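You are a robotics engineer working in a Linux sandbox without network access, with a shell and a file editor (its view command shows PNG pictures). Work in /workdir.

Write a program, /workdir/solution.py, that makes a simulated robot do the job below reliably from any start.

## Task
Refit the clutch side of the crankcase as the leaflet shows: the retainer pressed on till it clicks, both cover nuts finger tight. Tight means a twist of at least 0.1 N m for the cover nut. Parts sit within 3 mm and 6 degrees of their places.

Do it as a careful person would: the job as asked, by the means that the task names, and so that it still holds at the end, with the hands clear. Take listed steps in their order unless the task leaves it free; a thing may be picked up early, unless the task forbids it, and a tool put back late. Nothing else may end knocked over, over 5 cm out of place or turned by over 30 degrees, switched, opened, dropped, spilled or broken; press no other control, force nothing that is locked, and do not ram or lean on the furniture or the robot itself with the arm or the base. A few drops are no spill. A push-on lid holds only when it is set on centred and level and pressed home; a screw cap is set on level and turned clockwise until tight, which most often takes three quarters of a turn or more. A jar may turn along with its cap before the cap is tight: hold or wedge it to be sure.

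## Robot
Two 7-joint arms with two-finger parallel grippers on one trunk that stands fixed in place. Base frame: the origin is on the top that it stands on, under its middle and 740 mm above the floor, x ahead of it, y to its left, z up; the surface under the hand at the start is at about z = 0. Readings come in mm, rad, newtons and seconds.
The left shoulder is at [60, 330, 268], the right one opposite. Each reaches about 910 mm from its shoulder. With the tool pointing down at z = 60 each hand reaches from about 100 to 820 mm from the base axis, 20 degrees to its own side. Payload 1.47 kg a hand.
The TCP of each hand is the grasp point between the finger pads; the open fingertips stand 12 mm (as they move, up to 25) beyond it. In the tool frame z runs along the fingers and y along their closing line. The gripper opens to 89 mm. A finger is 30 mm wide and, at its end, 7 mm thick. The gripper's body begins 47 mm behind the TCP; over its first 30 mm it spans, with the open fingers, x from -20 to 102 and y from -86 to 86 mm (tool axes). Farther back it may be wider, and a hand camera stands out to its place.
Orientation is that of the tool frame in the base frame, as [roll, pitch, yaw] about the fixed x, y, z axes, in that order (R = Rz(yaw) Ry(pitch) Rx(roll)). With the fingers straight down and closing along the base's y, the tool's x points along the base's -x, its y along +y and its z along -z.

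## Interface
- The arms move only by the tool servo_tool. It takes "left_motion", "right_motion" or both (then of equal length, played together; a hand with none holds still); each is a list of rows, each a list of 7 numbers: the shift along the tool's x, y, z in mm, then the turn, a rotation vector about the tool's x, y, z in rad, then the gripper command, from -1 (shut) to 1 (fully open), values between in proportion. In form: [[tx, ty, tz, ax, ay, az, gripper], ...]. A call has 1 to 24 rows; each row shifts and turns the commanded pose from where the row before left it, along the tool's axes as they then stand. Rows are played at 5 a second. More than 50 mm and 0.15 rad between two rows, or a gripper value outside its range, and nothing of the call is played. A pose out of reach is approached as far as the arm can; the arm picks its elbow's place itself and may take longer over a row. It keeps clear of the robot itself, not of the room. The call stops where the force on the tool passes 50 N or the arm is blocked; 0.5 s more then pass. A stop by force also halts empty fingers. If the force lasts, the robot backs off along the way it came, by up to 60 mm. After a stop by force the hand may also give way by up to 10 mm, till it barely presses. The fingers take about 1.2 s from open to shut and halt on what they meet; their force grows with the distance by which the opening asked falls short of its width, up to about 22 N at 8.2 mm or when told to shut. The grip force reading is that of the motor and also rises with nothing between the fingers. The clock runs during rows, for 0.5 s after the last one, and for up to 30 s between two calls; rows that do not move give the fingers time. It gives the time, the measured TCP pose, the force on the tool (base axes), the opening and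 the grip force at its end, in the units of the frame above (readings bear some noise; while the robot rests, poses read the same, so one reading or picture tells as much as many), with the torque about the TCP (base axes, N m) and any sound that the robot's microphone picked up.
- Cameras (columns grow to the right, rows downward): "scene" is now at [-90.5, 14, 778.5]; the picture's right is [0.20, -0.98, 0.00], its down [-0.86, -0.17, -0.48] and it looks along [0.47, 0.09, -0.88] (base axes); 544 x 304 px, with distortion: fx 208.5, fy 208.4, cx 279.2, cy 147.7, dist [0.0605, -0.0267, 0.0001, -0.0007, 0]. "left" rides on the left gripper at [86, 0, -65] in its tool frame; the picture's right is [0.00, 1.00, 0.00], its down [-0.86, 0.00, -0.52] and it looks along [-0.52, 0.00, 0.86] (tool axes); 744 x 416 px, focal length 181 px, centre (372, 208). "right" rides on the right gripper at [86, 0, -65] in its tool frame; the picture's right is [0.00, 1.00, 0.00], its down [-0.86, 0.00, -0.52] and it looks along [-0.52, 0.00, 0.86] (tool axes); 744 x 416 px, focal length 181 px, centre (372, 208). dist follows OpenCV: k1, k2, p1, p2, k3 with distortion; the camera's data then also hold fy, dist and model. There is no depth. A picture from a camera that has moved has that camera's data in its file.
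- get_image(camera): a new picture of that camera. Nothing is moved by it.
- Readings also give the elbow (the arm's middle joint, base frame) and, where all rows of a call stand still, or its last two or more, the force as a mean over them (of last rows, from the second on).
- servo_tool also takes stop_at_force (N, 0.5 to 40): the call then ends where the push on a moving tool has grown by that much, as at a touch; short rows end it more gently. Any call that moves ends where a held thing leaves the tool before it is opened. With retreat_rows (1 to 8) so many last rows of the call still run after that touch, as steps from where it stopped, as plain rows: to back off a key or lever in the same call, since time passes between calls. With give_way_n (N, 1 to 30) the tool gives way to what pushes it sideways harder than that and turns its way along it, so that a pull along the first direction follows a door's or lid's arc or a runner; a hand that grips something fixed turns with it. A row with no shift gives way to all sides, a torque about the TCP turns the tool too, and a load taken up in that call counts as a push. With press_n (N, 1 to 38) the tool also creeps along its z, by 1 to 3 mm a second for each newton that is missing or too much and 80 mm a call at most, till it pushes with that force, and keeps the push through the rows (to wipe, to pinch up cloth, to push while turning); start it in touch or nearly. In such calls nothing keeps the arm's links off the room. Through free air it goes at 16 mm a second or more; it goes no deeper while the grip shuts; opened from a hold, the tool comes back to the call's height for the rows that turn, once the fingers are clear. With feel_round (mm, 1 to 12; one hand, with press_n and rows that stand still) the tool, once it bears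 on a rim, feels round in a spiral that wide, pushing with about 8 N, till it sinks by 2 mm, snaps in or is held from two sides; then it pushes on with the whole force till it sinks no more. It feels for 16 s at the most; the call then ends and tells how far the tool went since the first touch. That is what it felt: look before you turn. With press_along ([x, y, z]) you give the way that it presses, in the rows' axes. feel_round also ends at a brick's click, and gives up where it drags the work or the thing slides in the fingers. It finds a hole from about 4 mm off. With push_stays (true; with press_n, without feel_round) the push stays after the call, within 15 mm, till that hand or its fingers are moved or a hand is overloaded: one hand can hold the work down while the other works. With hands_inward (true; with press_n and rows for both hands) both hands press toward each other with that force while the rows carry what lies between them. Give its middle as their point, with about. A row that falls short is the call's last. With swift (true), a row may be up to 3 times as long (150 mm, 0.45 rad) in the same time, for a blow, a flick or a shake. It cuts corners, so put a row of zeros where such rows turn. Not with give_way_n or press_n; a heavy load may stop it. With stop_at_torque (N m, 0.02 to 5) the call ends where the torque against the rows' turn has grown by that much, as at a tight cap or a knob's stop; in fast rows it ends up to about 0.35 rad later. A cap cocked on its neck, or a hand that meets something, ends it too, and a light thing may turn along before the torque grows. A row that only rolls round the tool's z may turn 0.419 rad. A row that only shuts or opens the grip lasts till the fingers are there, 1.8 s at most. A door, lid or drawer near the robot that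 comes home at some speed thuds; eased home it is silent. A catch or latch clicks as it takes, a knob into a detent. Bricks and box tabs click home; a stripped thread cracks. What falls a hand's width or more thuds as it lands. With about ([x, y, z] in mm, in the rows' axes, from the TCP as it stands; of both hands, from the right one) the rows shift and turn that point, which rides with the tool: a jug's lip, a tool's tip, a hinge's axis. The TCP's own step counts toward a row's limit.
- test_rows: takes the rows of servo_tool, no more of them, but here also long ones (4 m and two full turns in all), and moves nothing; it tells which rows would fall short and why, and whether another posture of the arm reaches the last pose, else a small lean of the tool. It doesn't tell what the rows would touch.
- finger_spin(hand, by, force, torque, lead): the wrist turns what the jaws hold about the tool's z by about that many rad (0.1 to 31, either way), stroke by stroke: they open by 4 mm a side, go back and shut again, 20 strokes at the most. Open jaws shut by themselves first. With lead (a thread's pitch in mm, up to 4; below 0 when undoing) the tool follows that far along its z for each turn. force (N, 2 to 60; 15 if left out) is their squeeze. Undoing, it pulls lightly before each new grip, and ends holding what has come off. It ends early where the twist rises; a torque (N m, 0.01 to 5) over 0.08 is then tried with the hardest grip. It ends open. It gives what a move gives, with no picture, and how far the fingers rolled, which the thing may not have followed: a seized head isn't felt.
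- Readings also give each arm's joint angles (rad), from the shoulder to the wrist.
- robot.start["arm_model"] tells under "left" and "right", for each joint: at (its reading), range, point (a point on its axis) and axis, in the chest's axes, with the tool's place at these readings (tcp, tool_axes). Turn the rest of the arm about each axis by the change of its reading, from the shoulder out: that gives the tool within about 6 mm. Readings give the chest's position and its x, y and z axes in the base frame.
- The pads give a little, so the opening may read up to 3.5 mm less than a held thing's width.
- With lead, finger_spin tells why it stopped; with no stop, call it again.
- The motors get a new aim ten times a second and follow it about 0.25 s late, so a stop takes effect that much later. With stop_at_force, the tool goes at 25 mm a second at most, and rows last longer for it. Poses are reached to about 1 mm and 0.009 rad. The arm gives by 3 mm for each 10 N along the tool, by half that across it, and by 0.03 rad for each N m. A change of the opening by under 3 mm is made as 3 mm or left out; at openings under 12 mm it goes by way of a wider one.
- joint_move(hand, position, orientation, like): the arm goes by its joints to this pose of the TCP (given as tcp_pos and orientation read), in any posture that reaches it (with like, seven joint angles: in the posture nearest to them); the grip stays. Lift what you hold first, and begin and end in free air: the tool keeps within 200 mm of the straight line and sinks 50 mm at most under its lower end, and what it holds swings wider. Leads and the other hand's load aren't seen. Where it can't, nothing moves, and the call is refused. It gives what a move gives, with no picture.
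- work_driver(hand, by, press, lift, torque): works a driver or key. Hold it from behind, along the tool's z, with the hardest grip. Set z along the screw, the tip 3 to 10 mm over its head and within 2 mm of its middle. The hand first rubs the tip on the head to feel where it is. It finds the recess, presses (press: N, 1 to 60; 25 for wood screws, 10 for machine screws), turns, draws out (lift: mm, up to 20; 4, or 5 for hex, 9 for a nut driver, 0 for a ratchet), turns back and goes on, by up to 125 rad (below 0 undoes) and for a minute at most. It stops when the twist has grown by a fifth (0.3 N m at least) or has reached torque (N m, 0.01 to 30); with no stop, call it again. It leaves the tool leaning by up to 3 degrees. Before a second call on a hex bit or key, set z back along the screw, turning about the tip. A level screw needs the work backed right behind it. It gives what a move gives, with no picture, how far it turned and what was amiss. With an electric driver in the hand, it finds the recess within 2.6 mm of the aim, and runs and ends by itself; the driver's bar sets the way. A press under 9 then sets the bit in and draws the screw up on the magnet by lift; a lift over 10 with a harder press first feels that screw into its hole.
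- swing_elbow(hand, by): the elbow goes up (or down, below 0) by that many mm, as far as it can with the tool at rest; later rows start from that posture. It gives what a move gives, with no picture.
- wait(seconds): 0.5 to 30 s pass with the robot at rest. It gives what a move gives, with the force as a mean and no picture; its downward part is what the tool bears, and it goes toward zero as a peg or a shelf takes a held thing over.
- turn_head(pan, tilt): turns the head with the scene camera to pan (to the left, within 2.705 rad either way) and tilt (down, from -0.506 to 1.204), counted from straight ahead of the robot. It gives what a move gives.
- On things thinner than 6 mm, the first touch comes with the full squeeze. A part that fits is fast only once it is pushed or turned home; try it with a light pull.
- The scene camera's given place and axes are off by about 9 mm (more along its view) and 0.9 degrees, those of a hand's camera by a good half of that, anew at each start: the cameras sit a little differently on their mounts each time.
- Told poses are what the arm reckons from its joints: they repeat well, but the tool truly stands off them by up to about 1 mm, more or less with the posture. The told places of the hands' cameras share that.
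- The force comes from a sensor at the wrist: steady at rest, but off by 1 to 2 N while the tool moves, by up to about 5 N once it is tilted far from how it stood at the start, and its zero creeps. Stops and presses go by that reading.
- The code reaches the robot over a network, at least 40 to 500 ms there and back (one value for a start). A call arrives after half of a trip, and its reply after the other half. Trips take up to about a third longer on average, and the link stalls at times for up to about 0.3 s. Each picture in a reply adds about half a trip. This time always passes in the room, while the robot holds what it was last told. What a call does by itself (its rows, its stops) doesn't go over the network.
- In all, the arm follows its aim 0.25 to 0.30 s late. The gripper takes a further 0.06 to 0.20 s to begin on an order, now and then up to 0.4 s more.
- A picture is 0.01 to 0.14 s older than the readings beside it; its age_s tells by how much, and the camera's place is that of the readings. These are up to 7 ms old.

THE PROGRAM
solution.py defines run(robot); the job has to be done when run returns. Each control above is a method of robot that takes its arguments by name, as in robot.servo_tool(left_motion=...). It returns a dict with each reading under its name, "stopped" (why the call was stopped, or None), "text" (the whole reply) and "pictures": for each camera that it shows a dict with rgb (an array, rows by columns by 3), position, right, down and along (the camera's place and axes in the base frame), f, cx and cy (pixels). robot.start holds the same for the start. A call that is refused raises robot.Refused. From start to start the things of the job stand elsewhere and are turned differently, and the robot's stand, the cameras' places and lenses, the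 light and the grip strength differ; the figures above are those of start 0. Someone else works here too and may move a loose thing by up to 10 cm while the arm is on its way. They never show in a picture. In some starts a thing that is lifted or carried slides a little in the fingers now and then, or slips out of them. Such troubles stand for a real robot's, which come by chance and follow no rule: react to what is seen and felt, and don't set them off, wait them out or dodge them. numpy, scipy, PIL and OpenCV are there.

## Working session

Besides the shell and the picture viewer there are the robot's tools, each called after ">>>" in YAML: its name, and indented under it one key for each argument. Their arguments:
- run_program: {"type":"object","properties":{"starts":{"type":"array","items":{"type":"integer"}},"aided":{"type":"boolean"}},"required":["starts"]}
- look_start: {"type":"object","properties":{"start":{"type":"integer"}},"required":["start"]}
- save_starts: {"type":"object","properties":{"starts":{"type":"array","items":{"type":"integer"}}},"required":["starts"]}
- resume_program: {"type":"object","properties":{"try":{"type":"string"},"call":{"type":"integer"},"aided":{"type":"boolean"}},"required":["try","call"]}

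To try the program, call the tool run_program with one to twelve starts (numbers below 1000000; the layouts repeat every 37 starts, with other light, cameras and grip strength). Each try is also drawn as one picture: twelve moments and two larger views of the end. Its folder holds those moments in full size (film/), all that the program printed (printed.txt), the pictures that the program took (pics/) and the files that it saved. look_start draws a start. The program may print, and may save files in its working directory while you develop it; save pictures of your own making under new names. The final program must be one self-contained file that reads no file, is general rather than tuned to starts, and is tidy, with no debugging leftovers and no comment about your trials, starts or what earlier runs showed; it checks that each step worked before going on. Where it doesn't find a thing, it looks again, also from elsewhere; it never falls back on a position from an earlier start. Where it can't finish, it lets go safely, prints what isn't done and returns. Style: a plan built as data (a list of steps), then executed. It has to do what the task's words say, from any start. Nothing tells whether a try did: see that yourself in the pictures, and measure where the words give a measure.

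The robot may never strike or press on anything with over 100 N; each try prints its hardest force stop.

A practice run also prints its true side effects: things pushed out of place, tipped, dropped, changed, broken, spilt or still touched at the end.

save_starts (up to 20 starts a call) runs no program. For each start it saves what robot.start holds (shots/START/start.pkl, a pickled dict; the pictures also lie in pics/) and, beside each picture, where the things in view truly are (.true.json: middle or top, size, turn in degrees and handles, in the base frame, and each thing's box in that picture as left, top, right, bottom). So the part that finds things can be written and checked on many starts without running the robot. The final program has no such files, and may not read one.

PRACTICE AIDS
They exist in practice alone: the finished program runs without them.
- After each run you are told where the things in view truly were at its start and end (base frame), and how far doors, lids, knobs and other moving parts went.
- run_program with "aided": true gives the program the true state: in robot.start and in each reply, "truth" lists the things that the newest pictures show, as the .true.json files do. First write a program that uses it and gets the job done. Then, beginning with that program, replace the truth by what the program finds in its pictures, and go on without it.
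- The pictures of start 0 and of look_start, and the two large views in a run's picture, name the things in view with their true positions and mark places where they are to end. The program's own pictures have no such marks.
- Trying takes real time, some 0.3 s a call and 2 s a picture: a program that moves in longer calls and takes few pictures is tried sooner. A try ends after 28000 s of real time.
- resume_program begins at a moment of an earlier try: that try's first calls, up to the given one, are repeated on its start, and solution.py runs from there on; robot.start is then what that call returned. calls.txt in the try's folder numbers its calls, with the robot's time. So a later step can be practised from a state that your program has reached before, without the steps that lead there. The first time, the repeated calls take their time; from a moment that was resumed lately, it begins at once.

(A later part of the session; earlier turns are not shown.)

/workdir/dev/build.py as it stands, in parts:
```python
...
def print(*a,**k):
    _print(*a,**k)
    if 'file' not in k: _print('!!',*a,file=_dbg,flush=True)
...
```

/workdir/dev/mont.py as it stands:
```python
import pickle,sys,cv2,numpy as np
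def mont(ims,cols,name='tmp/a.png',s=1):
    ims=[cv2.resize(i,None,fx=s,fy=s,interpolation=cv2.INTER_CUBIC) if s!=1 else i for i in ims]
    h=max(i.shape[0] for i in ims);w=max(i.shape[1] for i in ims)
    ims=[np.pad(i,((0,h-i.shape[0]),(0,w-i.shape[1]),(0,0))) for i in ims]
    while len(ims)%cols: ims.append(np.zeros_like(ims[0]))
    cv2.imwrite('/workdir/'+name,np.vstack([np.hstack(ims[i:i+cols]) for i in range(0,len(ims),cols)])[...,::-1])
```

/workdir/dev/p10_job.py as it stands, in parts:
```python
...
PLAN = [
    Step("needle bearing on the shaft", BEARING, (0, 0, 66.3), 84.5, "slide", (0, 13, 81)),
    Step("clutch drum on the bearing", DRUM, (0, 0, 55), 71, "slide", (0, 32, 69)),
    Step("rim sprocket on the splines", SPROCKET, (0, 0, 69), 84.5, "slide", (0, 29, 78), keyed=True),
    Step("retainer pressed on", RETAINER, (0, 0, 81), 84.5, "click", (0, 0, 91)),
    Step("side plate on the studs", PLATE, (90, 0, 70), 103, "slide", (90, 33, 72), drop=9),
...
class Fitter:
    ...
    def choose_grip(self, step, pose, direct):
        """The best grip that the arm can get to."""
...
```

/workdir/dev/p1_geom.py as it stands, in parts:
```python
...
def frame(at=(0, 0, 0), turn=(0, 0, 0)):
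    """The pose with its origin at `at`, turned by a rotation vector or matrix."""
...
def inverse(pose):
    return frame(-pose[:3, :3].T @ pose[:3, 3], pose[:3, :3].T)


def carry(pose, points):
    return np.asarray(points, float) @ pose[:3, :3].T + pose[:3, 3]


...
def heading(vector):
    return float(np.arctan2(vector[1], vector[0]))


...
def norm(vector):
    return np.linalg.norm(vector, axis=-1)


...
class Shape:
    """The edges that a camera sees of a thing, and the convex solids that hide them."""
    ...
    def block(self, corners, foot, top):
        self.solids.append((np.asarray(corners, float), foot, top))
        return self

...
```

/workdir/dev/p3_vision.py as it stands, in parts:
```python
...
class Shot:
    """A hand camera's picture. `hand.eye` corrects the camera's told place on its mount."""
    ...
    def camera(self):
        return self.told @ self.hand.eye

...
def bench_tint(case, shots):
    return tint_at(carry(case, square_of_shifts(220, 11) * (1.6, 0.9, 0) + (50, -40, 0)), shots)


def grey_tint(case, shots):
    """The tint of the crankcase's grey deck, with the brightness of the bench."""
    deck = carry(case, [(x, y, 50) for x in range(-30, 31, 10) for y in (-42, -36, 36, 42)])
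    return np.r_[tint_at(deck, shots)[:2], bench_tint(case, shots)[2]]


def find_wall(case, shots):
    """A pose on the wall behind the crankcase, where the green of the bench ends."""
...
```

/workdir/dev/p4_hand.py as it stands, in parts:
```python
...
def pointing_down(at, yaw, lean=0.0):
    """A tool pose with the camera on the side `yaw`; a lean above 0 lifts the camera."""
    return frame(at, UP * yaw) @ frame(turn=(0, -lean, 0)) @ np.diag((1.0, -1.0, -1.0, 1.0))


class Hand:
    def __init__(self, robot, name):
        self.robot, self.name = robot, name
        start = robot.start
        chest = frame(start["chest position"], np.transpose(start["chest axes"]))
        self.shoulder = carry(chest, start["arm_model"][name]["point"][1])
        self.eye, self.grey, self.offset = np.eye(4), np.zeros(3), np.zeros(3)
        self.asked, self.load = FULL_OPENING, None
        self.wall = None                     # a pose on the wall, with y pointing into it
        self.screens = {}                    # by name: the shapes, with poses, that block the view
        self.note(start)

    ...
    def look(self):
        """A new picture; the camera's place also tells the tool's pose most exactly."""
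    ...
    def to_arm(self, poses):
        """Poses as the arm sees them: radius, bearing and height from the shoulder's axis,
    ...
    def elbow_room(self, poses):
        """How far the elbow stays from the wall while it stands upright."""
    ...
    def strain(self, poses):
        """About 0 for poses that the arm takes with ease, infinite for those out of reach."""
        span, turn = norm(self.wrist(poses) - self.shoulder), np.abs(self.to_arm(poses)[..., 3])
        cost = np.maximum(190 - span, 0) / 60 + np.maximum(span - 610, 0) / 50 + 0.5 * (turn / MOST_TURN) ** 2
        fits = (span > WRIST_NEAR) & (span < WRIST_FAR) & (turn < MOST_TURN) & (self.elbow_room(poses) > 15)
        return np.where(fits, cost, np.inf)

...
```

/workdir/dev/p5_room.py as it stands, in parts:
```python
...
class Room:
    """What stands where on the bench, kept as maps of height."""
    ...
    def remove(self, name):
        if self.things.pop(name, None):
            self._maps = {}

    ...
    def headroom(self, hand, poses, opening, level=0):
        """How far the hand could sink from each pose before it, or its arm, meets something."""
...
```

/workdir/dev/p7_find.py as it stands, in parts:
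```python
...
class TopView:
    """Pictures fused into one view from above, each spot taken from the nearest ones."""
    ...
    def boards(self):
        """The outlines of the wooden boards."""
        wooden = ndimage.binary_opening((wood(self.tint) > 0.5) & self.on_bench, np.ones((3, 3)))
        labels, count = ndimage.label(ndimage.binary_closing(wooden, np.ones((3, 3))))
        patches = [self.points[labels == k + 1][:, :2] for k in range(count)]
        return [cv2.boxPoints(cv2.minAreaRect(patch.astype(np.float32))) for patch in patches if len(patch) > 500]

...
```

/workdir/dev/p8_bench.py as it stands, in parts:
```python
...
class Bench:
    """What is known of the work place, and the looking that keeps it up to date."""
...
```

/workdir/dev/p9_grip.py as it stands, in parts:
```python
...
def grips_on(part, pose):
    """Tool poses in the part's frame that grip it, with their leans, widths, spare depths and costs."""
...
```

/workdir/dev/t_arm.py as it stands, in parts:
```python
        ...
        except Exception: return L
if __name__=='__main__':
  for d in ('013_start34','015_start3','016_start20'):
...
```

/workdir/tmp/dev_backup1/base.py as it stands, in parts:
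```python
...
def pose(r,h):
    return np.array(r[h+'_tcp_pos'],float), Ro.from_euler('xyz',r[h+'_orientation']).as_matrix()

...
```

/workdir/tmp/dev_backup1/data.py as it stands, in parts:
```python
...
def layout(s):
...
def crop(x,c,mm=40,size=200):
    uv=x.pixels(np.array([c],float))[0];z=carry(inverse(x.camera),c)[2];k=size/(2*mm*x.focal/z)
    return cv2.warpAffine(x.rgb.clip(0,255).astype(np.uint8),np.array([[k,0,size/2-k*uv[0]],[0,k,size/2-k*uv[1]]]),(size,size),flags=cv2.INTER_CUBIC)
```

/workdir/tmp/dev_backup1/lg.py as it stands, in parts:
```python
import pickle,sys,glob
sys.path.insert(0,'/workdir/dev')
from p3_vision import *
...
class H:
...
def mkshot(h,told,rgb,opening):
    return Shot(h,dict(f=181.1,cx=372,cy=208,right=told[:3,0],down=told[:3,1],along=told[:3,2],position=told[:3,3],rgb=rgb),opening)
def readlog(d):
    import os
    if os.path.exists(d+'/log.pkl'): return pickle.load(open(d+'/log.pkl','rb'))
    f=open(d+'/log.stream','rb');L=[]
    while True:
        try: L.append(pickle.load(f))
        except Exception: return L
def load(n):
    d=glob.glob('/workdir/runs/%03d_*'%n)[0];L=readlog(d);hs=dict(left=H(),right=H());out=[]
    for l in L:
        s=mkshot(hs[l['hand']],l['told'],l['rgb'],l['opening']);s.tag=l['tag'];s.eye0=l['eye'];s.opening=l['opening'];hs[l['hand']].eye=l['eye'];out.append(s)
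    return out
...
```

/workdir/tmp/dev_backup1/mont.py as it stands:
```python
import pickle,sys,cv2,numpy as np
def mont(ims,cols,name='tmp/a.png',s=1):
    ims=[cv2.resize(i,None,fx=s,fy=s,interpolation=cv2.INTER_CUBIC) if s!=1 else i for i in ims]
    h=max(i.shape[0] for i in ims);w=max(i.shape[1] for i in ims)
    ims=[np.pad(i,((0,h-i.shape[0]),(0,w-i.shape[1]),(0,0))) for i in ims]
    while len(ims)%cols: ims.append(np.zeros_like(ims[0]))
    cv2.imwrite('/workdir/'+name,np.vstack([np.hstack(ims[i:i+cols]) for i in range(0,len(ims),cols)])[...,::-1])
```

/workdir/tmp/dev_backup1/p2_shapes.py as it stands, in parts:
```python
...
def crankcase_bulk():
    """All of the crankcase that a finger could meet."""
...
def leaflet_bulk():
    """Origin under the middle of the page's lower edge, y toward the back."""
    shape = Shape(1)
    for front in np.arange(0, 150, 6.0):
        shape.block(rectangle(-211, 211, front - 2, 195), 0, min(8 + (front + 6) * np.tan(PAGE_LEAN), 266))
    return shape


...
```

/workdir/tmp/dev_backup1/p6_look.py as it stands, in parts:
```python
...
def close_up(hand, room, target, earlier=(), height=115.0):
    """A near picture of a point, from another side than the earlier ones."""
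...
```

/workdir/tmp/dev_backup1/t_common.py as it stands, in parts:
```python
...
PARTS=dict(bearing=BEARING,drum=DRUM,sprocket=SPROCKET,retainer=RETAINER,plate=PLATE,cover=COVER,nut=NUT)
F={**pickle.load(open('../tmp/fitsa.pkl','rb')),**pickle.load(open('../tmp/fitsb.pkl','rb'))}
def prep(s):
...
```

```bash
cd /workdir/runs; cat 021_*/debug.txt | cut -c1-420
```

```text
high r 201 z 334 span 337 [-0.1  -0.98  0.11  2.46  0.09  1.65 -0.14] elbow [-212.  -26.  207.] t 14.4 None
200 r 201 z 203 span 220 [-0.07 -1.05  0.16  2.87  0.14  1.32 -0.15] elbow [-228.  -25.  190.] t 16.3 None
0 110 every row is in reach
0 95 every row is in reach
0 77 every row is in reach
200 r 201 z 203 span 221 [-0.48 -1.16  0.47  2.84  0.43  1.43  1.04] elbow [-211. -136.  160.] t 19.9 None
1.5 110 every row is in reach
1.5 95 every row is in reach
1.5 77 every row is in reach
200 r 201 z 203 span 222 [ 0.33 -1.04 -0.18  2.86 -0.16  1.33 -1.34] elbow [-212.   82.  192.] t 25.8 None
-1.5 110 every row is in reach
-1.5 95 every row is in reach
-1.5 77 every row is in reach
aside r 201 z 199 span 218 [-0.74 -1.05 -0.13  2.88 -0.12  1.31  0.12] elbow [-173. -148.  191.] t 31.1 None
down 150 True r 201 z 151 span 180 [-0.74 -1.01 -0.15  3.   -0.14  1.15  0.12] elbow [-167. -144.  200.] t 32.3 None
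down 130 True r 202 z 130 span 166 [-0.75 -0.97 -0.15  3.05 -0.15  1.06  0.12] elbow [-161. -139.  208.] t 33.4 None
down 110 True r 201 z 110 span 154 [-0.76 -0.93 -0.17  3.09 -0.16  0.98  0.11] elbow [-153. -133.  218.] t 34.4 None
down 95 True r 201 z 95 span 145 [-0.76 -0.88 -0.17  3.12 -0.17  0.9   0.12] elbow [-145. -126.  227.] t 35.5 None
down 77 True r 201 z 77 span 137 [-0.77 -0.8  -0.18  3.15 -0.18  0.8   0.12] elbow [-132. -115.  241.] t 36.5 None
down 60 True r 202 z 60 span 133 [-0.71 -0.71 -0.29  3.16 -0.3   0.69  0.18] elbow [-126.  -87.  255.] t 37.6 None
time: 37.6
left_tcp_pos: [188.3, 485.6, 59.9]
left_orientation: [-3.141, 0.004, 0.878]
left_wrist_force: [0.0, -0.2, 0.5]
left_torque: [0.02, 0.0, -0.01]
left_gripper_width: 88.7
left_finger_force: 0.1
left_joint angles: [-0.707, -0.709, -0.293, 3.159, -0.298, 0.695, 0.178]
left_elbow: [-65.9, 242.9, 522.9]
right_tcp_pos: [242.9, -190.9, 619.4]
right_orientation: [3.14, 0.0, 3.142]
right_wrist_force: [-0.1, -0.2, -0.3]
right_torque: [0.02, -0.01, 0.0]
right_gripper_width: 88.7
right_finger_force: 0.1
right_joint angles: [0.346, -0.271, 0.173, 1.023, 0.068, 2.386, -2.578]
right_elbow: [29.9, -3
swung r 202 z 60 span 133 [-0.71 -0.71 -0.29  3.16 -0.3   0.69  0.18] elbow [-126.  -88.  255.] t 38.5 None
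up r 201 z 180 span 203 [-0.66 -1.04 -0.21  2.92 -0.19  1.26  0.18] elbow [-187. -130.  191.] t 40.4 None
```

```bash
cd /workdir/runs; awk '$2>226 && $2<250' 020_start38/calls.txt | awk '{printf "%s %s %s; ", $1,$2,substr($4,1,5)}' | cut -c1-1200; echo; echo; awk '$2>755 && $2<790' 020_start47/calls.txt | awk '{printf "%s %s %s; ", $1,$2,substr($4,1,5)}' | cut -c1-900; echo; echo;  awk '$2>368 && $2<392' 020_start63/calls.txt | awk '{printf "%s %s %s; ", $1,$2,substr($4,1,5)}'
```

```text
115 226.5 servo; 116 228.3 servo; 117 228.6 test_; 118 228.7 test_; 119 228.8 test_; 120 228.9 test_; 121 229.2 test_; 122 229.3 test_; 123 229.4 test_; 124 229.5 test_; 125 232.8 servo; 126 232.9 get_i; 127 233.7 test_; 128 233.8 test_; 129 234.0 test_; 130 234.1 test_; 131 234.2 test_; 132 234.3 test_; 133 234.4 test_; 134 234.6 test_; 135 234.7 test_; 136 234.8 test_; 137 234.9 test_; 138 235.0 test_; 139 235.2 test_; 140 235.3 test_; 141 235.4 test_; 142 237.5 servo; 143 237.6 get_i; 144 237.8 test_; 145 238.0 test_; 146 238.1 test_; 147 240.1 servo; 148 240.2 get_i; 149 243.4 test_; 150 243.5 test_; 151 243.7 test_; 152 243.8 test_; 153 243.9 test_; 154 244.0 test_; 155 244.2 test_; 156 246.2 servo; 157 246.3 get_i; 158 247.0 test_; 159 247.1 test_; 160 247.2 test_; 161 247.4 test_; 162 247.5 test_; 163 247.6 test_; 164 247.7 test_; 165 247.8 test_; 166 248.0 test_; 167 248.1 test_; 168 248.2 test_; 169 248.3 test_; 170 248.6 test_; 171 248.7 test_; 172 248.8 test_; 173 248.9 test_; 174 249.0 test_; 175 249.2 test_; 176 249.3 test_; 177 249.4 test_; 178 249.6 test_; 179 249.7 test_; 180 249.8 test_; 181 249.9 test_; 


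346 756.2 swing; 347 756.4 get_i; 348 758.9 test_; 349 762.9 servo; 350 763.0 get_i; 351 764.9 servo; 352 766.6 servo; 353 768.8 servo; 354 770.5 servo; 355 770.7 get_i; 356 773.0 servo; 357 775.1 servo; 358 775.5 test_; 359 777.6 servo; 360 780.7 servo; 361 782.6 servo; 362 784.3 servo; 363 786.0 servo; 364 786.3 test_; 365 788.2 servo; 366 788.4 get_i; 367 789.2 test_; 


202 370.4 servo; 203 370.6 get_i; 204 372.2 test_; 205 377.5 servo; 206 377.7 get_i; 207 379.6 servo; 208 381.3 servo; 209 383.4 servo; 210 385.2 servo; 211 386.3 servo; 212 388.4 servo; 213 390.1 servo; 214 390.4 test_; 
```

```bash
cd /workdir/dev; cat > ../solution.py <<'E'
import sys; sys.path.insert(0,'/workdir/dev')
import builtins; builtins.log=lambda *a:None
from p10_job import *
from lg import readlog
np.set_printoptions(precision=2,suppress=True,linewidth=200)
def run(robot):
    out=open('debug.txt','w')
    def P(*a): print(*a,file=out,flush=True)
    robot.start['arm_model']=__import__('pickle').load(open('/workdir/shots/1/start.pkl','rb'))['arm_model']
    h=Hand(robot,'left');h.look()
    P(h.to_arm(h.pose),h.reply['left_joint angles'],h.elbow-h.shoulder)
    test=robot.test_rows
    def t(**k):
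        r=test(**k);P(len(k['left_motion']),r['text'][:330].replace('\n',' / '));return r
    robot.test_rows=t
    room=Room()
    s=h.look()
    case=frame((536,460,0),UP*np.radians(-135))
    close_up(h,room,carry(case,(-282,-144.7,4)),[s])
    P(h.to_arm(h.pose),h.reply['left_joint angles'],h.elbow-h.shoulder)
E
```

```text
(no output)
```

>>> resume_program:
  try: "020_start38"
  call: 125

```text
start 38: the program ran to its end; ended at 235 s after 14 calls; force stops 0; side effects: none; picture: runs/022_start38/film.png
truly, at the start (base frame, mm): needle bearing middle [505.0, 578.0, 7.0], turned -114.0 degrees; clutch drum middle [803.0, 588.0, 20.0], turned -121.0 degrees; rim sprocket middle [634.0, 763.0, 4.0], turned -99.0 degrees; steel side plate middle [284.0, 412.0, 23.0], turned -107.0 degrees; sprocket cover middle [424.0, 43.0, 18.0], turned 97.0 degrees; push-on retainer middle [704.0, 396.0, 5.0], turned -130.0 degrees; cover nut middle [392.0, 492.0, 6.0], turned 162.0 degrees; cover nut middle [527.0, 245.0, 6.0], turned -179.0 degrees; narrow parts board middle [271.0, 370.0, 11.0], turned -107.0 degrees
truly, at the end (base frame, mm): clutch drum middle [535.0, 461.0, 68.0], turned -76.0 degrees; rim sprocket middle [634.0, 763.0, 4.0], turned -99.0 degrees; steel side plate middle [284.0, 412.0, 23.0], turned -107.0 degrees; sprocket cover middle [424.0, 43.0, 18.0], turned 97.0 degrees; push-on retainer middle [704.0, 396.0, 5.0], turned -130.0 degrees; square parts board middle [707.0, 630.0, 8.0], turned -139.0 degrees
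```

```bash
cd /workdir/runs; cat 022_*/debug.txt | cut -c1-420
```

```text
[641.2    0.65  57.26  -0.     0.3    0.  ] [-0.841, 1.237, 0.74, 0.707, 2.344, -1.082, -2.843] [218.9 192.2  58.8]
4 left hand would fall short: row 2, 3, 4 (row 2: the arm is stretched; short by 19.0 mm and 0.087 rad; another posture of the arm reaches the last pose)
7 left hand would fall short: row 2, 3, 4, 5, 6 (row 2: the arm is stretched; short by 10.0 mm and 0.07 rad; another posture of the arm reaches the last pose)
7 left hand would fall short: row 2, 3, 4, 5, 6 (row 2: the arm is stretched; short by 10.0 mm and 0.07 rad; another posture of the arm reaches the last pose)
19 left hand would fall short: row 3, 4, 5, 6, 7, 8, 9, 10, 11, 12, 13, 14, 15, 16, 17, 18, 19 (row 3: the arm is stretched; short by 4.0 mm and 0.105 rad; another posture of the arm reaches the last pose)
19 left hand would fall short: row 3, 4, 5, 6, 7, 8, 9, 10, 11, 12, 13, 14, 15, 16, 17, 18, 19 (row 3: the arm is stretched; short by 4.0 mm and 0.105 rad; another posture of the arm reaches the last pose)
10 left hand would fall short: row 2, 3, 4, 5, 6, 7, 8, 9 (row 2: the arm is stretched; short by 6.0 mm and 0.052 rad; another posture of the arm reaches the last pose)
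10 left hand would fall short: row 2, 3, 4, 5, 6, 7, 8, 9 (row 2: the arm is stretched; short by 6.0 mm and 0.052 rad; another posture of the arm reaches the last pose)
21 left hand would fall short: row 4, 6, 7, 8, 9, 10, 11, 12, 13, 14, 15, 16, 17, 18, 19, 20 (row 4: the arm is stretched; short by 5.0 mm and 0.122 rad; another posture of the arm reaches the last pose)
21 left hand would fall short: row 4, 5, 6, 7, 8, 9, 10, 11, 12, 13, 14, 15, 16, 17, 18, 19, 20, 21 (row 4: joint 7 at its end (1 is at the shoulder); short by 4.0 mm and 0.105 rad; another posture of the arm reaches the last pose)
23 left hand would fall short: row 3, 4, 5, 6, 7, 8, 9, 10, 11, 12, 13, 14, 15, 16, 17, 18, 19, 20, 21 (row 3: the arm is stretched; short by 4.0 mm and 0.052 rad; another posture of the arm reaches the last pose)
23 left hand would fall short: row 3, 4, 5, 6, 7, 8, 9, 10, 11, 12, 13, 14, 15, 16, 17, 18, 19, 20, 21, 22 (row 3: joint 7 at its end (1 is at the shoulder); short by 3.0 mm and 0.105 rad; another posture of the arm reaches the last pose)
20 left hand would fall short: row 3, 4, 5, 6, 7, 8, 9, 10, 11, 12, 13, 14, 15, 16, 17, 18, 19 (row 3: the arm is stretched; short by 5.0 mm and 0.105 rad; another posture of the arm reaches the last pose)
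[641.14   0.65  57.26  -0.     0.3    0.  ] [-0.841, 1.237, 0.74, 0.707, 2.344, -1.082, -2.843] [218.9 192.2  58.8]
```

```bash
cd /workdir/dev; cat > vw.py <<'E'
"""vw.py run tag-substring first count [point in base coords] : crops of logged pictures"""
import sys,glob
from data import *
def shots(run):
    L=readlog(glob.glob('/workdir/runs/%s*'%run)[0]);out=[]
    for l in L:
        h=H();h.eye=l['eye'];h.grey=l.get('grey',np.zeros(3));x=mkshot(h,l['told'],l['rgb'],l['opening']);x.tag=l['tag'];x.time=l['time'];x.held=l.get('held');x.opening=l['opening'];out.append(x)
    return out
if __name__=='__main__':
    S=[x for x in shots(sys.argv[1]) if float(sys.argv[2])<=x.time<=float(sys.argv[3])];ims=[]
    c=eval(sys.argv[4]) if len(sys.argv)>4 else None;mm=float(sys.argv[5]) if len(sys.argv)>5 else 60
    for x in S:
        if c is not None and (carry(inverse(x.camera),c)[2]<20 or norm(x.camera[:3,3]-c)>(float(sys.argv[6]) if len(sys.argv)>6 else 260)): continue
        im=crop(x,np.array(c,float),mm,360) if c is not None else cv2.resize(x.rgb.astype(np.uint8),(558,312))
        cv2.putText(im,'%.0f'%x.time,(3,15),0,.5,(255,0,0),1);ims.append(im)
    mont(ims[:12],4 if c is not None else 3,'tmp/a.png')
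E
python vw.py 020_start63 361 440 "(470,-160,18)" 65 200
```

```text
(no output)
```

View /workdir/tmp/a.png

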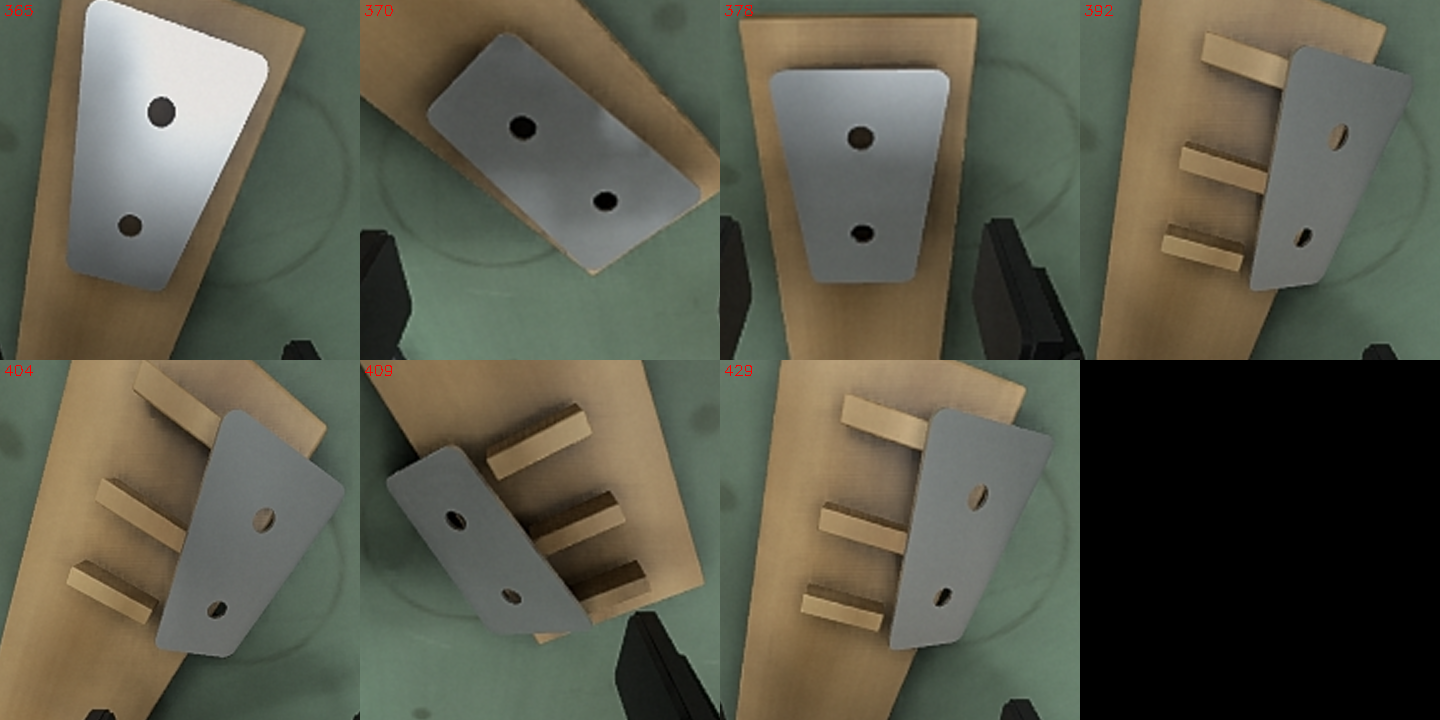

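```bash
cd /workdir/dev; cat > off.py <<'E'
"""offline bench for planning tests"""
import builtins,sys;sys.path.insert(0,'/workdir/dev')
builtins.log=lambda *a:print(*a) if VERB[0] else None
VERB=[True]
from data import *
from p10_job import *
import time
F={**pickle.load(open('../tmp/fitsa.pkl','rb')),**pickle.load(open('../tmp/fitsb.pkl','rb'))}
BY=dict(bearing=BEARING,drum=DRUM,sprocket=SPROCKET,retainer=RETAINER,plate=PLATE,cover=COVER,nut=NUT)
class Rob:
    Refused=KeyError
    def __init__(s,n): s.start=pickle.load(open('/workdir/shots/%d/start.pkl'%n,'rb'))
    def test_rows(s,**k): return dict(text='every row is in reach')
def bench(n):
    m=layout(n);r=Rob(n);b=Bench(r);h=b.hand=[x for x in b.hands if x.name==m['hand'].name][0]
    b.case,h.eye=F[n,'cal'];m['hand'].eye=h.eye
    h.wall=find_wall(b.case,[Shot(x,r.start['pictures'][x.name],89) for x in b.hands]);b.room.put('wall',WALL,h.wall)
    sh=m['survey'];h.grey=m['hand'].grey=grey_tint(b.case,sh[:3]);b.green=bench_tint(b.case,sh[:3])
    b.fix('case',crankcase_bulk(),b.case,CASE);b.room.put('leaflet',leaflet_bulk(),m['leaf'])
    h.screens['leaflet']=PAGE_EDGES,m['leaf']@ON_STAND;h.screens['pole']=POLE,np.eye(4)
    for e in b.hands:
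        foot=frame(e.shoulder*(1,1,0));b.room.put(e.name,ARM_FOOT,foot);h.screens[e.name]=ARM_FOOT,foot
    for x in m['shots']: x.screens=list(h.screens.values())
    b.view=TopView(b.case,b.ground,b.green,sh)
    for k,o in enumerate(b.view.boards()): b.fix(('board',k),Shape(1).block(o,0,10),np.eye(4))
    steps=list(PLAN)
    for k,(nm,t,ss) in enumerate(m['parts']):
        st=[s for s in steps if s.part is BY[nm]]
        if not st: continue
        steps.remove(st[0])
        if (n,k) in F: b.lay(st[0],F[n,k])
    h.pose=pointing_down(carry(b.case,(0,0,170)),heading(b.case[:3,3]-h.shoulder))
    return b,Fitter(r,b),m
E
cat > t_g.py <<'E'
from off import *
b,f,m=bench(3);step=PLAN[0];pose=b.loose[step];b.lay(step,None);print(b.say(pose))
grips,leans,widths,spares,costs=grips_on(step.part,pose);tools=pose@grips
print(len(grips),np.isfinite(b.hand.strain(tools)).sum(),np.unique(leans.round(2)))
print(np.percentile(b.room.headroom(b.hand,tools,30),[0,50,90,100]),np.percentile(b.hand.elbow_room(tools),[0,50,100]),np.percentile(b.hand.to_arm(tools)[:,3],[0,50,100]))
f.choose_grip(step,pose,True)
E
python t_g.py
```

```text
[-340.5  -87.9    8.6] tilt 89.2 yaw 86.9
858 135 [-0.6  -0.45  1.05  1.2   1.35  1.5   1.65  1.8   1.95  2.1   2.25  2.4   2.55  2.7 ]
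[-103.07   -5.42    3.18    8.8 ] [440.2  537.41 552.61] [-2.96 -2.94  0.21]Traceback (most recent call last):
  File "/workdir/dev/t_g.py", line 6, in <module>
    f.choose_grip(step,pose,True)
    ~~~~~~~~~~~~~^^^^^^^^^^^^^^^^
  File "/workdir/dev/p10_job.py", line 92, in choose_grip
    raise Mishap("no grip on it is in reach")
p4_hand.Mishap: no grip on it is in reach
```

```bash
cd /workdir/dev; wc -l p*.py; cat build.py; cat ed.py; cat sm.sh; cat off.py
```

```text
  381 p10_job.py
  171 p1_geom.py
  111 p2_shapes.py
  286 p3_vision.py
  167 p4_hand.py
  124 p5_room.py
   47 p6_look.py
  197 p7_find.py
  183 p8_bench.py
   70 p9_grip.py
 1737 total
"""python build.py [final]: concatenates the parts into ../solution.py"""
import sys,re,glob
final='final' in sys.argv
files=sorted(glob.glob('/workdir/dev/p[0-9]*_*.py'),key=lambda f:int(re.search(r'/p(\d+)_',f).group(1)))
parts=[]
for f in files:
    s=open(f).read()
    if '#---\n' in s: s=s.split('#---\n',1)[1]
    parts.append(s.strip('\n')+'\n')
s='\n\n'.join(parts)
if final:
    s=''.join(l for l in s.splitlines(True) if '#dbg' not in l)
    assert 'log(' not in re.sub(r'np\.log\(','',s)
else:
    s+='''

import pickle
np.set_printoptions(precision=2,suppress=True,linewidth=200)
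TAG=['']
def log(*a):
    if a[0]=='STEP': TAG[0]=a[1]
    print(*a,file=_dbg,flush=True)
_dbg=open('debug.txt','w');_print=print
def print(*a,**k):
    _print(*a,**k)
    if 'file' not in k: _print('!!',*a,file=_dbg,flush=True)
_f=open('log.stream','wb');_look=Hand.look
def _logged(h):
    s=_look(h)
    pickle.dump(dict(tag=TAG[0],hand=h.name,told=s.told,rgb=s.rgb.astype(np.uint8),eye=h.eye.copy(),opening=h.opening,time=h.reply['time'],held=h.load and h.load.held,grey=h.grey),_f);_f.flush()
    return s
Hand.look=_logged
'''
out=[a for a in sys.argv[1:] if a.endswith('.py')]
open(out[0] if out else '/workdir/solution.py','w').write(s)
compile(s,'solution.py','exec');print(len(s.splitlines()),'lines')
def sub(f,a,b):
    import glob
    f=glob.glob('/workdir/dev/p%s_*.py'%f)[0]
    s=open(f).read();assert s.count(a)==1,(f,a,s.count(a));open(f,'w').write(s.replace(a,b))
def between(f,a,b,new):
    import glob
    f=glob.glob('/workdir/dev/p%s_*.py'%f)[0]
    s=open(f).read();assert s.count(a)==1,(f,a,s.count(a));i=s.index(a);j=s.index(b,i+1) if b else len(s);open(f,'w').write(s[:i]+new+s[j:])
#!/bin/bash
# short summary of a batch: sm.sh 020
cd /workdir/runs; for d in $1_*; do s=${d#*start}; echo "== $d L$((s%37)) $(grep END $d/debug.txt) :: $(grep '^!!' $d/debug.txt | cut -c4-110 | tr '\n' '|')"; done
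"""offline bench for planning tests"""
import builtins,sys;sys.path.insert(0,'/workdir/dev')
builtins.log=lambda *a:print(*a) if VERB[0] else None
VERB=[True]
from data import *
from p10_job import *
import time
F={**pickle.load(open('../tmp/fitsa.pkl','rb')),**pickle.load(open('../tmp/fitsb.pkl','rb'))}
BY=dict(bearing=BEARING,drum=DRUM,sprocket=SPROCKET,retainer=RETAINER,plate=PLATE,cover=COVER,nut=NUT)
class Rob:
    Refused=KeyError
    def __init__(s,n): s.start=pickle.load(open('/workdir/shots/%d/start.pkl'%n,'rb'))
    def test_rows(s,**k): return dict(text='every row is in reach')
def bench(n):
    m=layout(n);r=Rob(n);b=Bench(r);h=b.hand=[x for x in b.hands if x.name==m['hand'].name][0]
    b.case,h.eye=F[n,'cal'];m['hand'].eye=h.eye
    h.wall=find_wall(b.case,[Shot(x,r.start['pictures'][x.name],89) for x in b.hands]);b.room.put('wall',WALL,h.wall)
    sh=m['survey'];h.grey=m['hand'].grey=grey_tint(b.case,sh[:3]);b.green=bench_tint(b.case,sh[:3])
    b.fix('case',crankcase_bulk(),b.case,CASE);b.room.put('leaflet',leaflet_bulk(),m['leaf'])
    h.screens['leaflet']=PAGE_EDGES,m['leaf']@ON_STAND;h.screens['pole']=POLE,np.eye(4)
    for e in b.hands:
        foot=frame(e.shoulder*(1,1,0));b.room.put(e.name,ARM_FOOT,foot);h.screens[e.name]=ARM_FOOT,foot
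    for x in m['shots']: x.screens=list(h.screens.values())
    b.view=TopView(b.case,b.ground,b.green,sh)
    for k,o in enumerate(b.view.boards()): b.fix(('board',k),Shape(1).block(o,0,10),np.eye(4))
    steps=list(PLAN)
    for k,(nm,t,ss) in enumerate(m['parts']):
        st=[s for s in steps if s.part is BY[nm]]
        if not st: continue
        steps.remove(st[0])
        if (n,k) in F: b.lay(st[0],F[n,k])
    h.pose=pointing_down(carry(b.case,(0,0,170)),heading(b.case[:3,3]-h.shoulder))
    return b,Fitter(r,b),m
```

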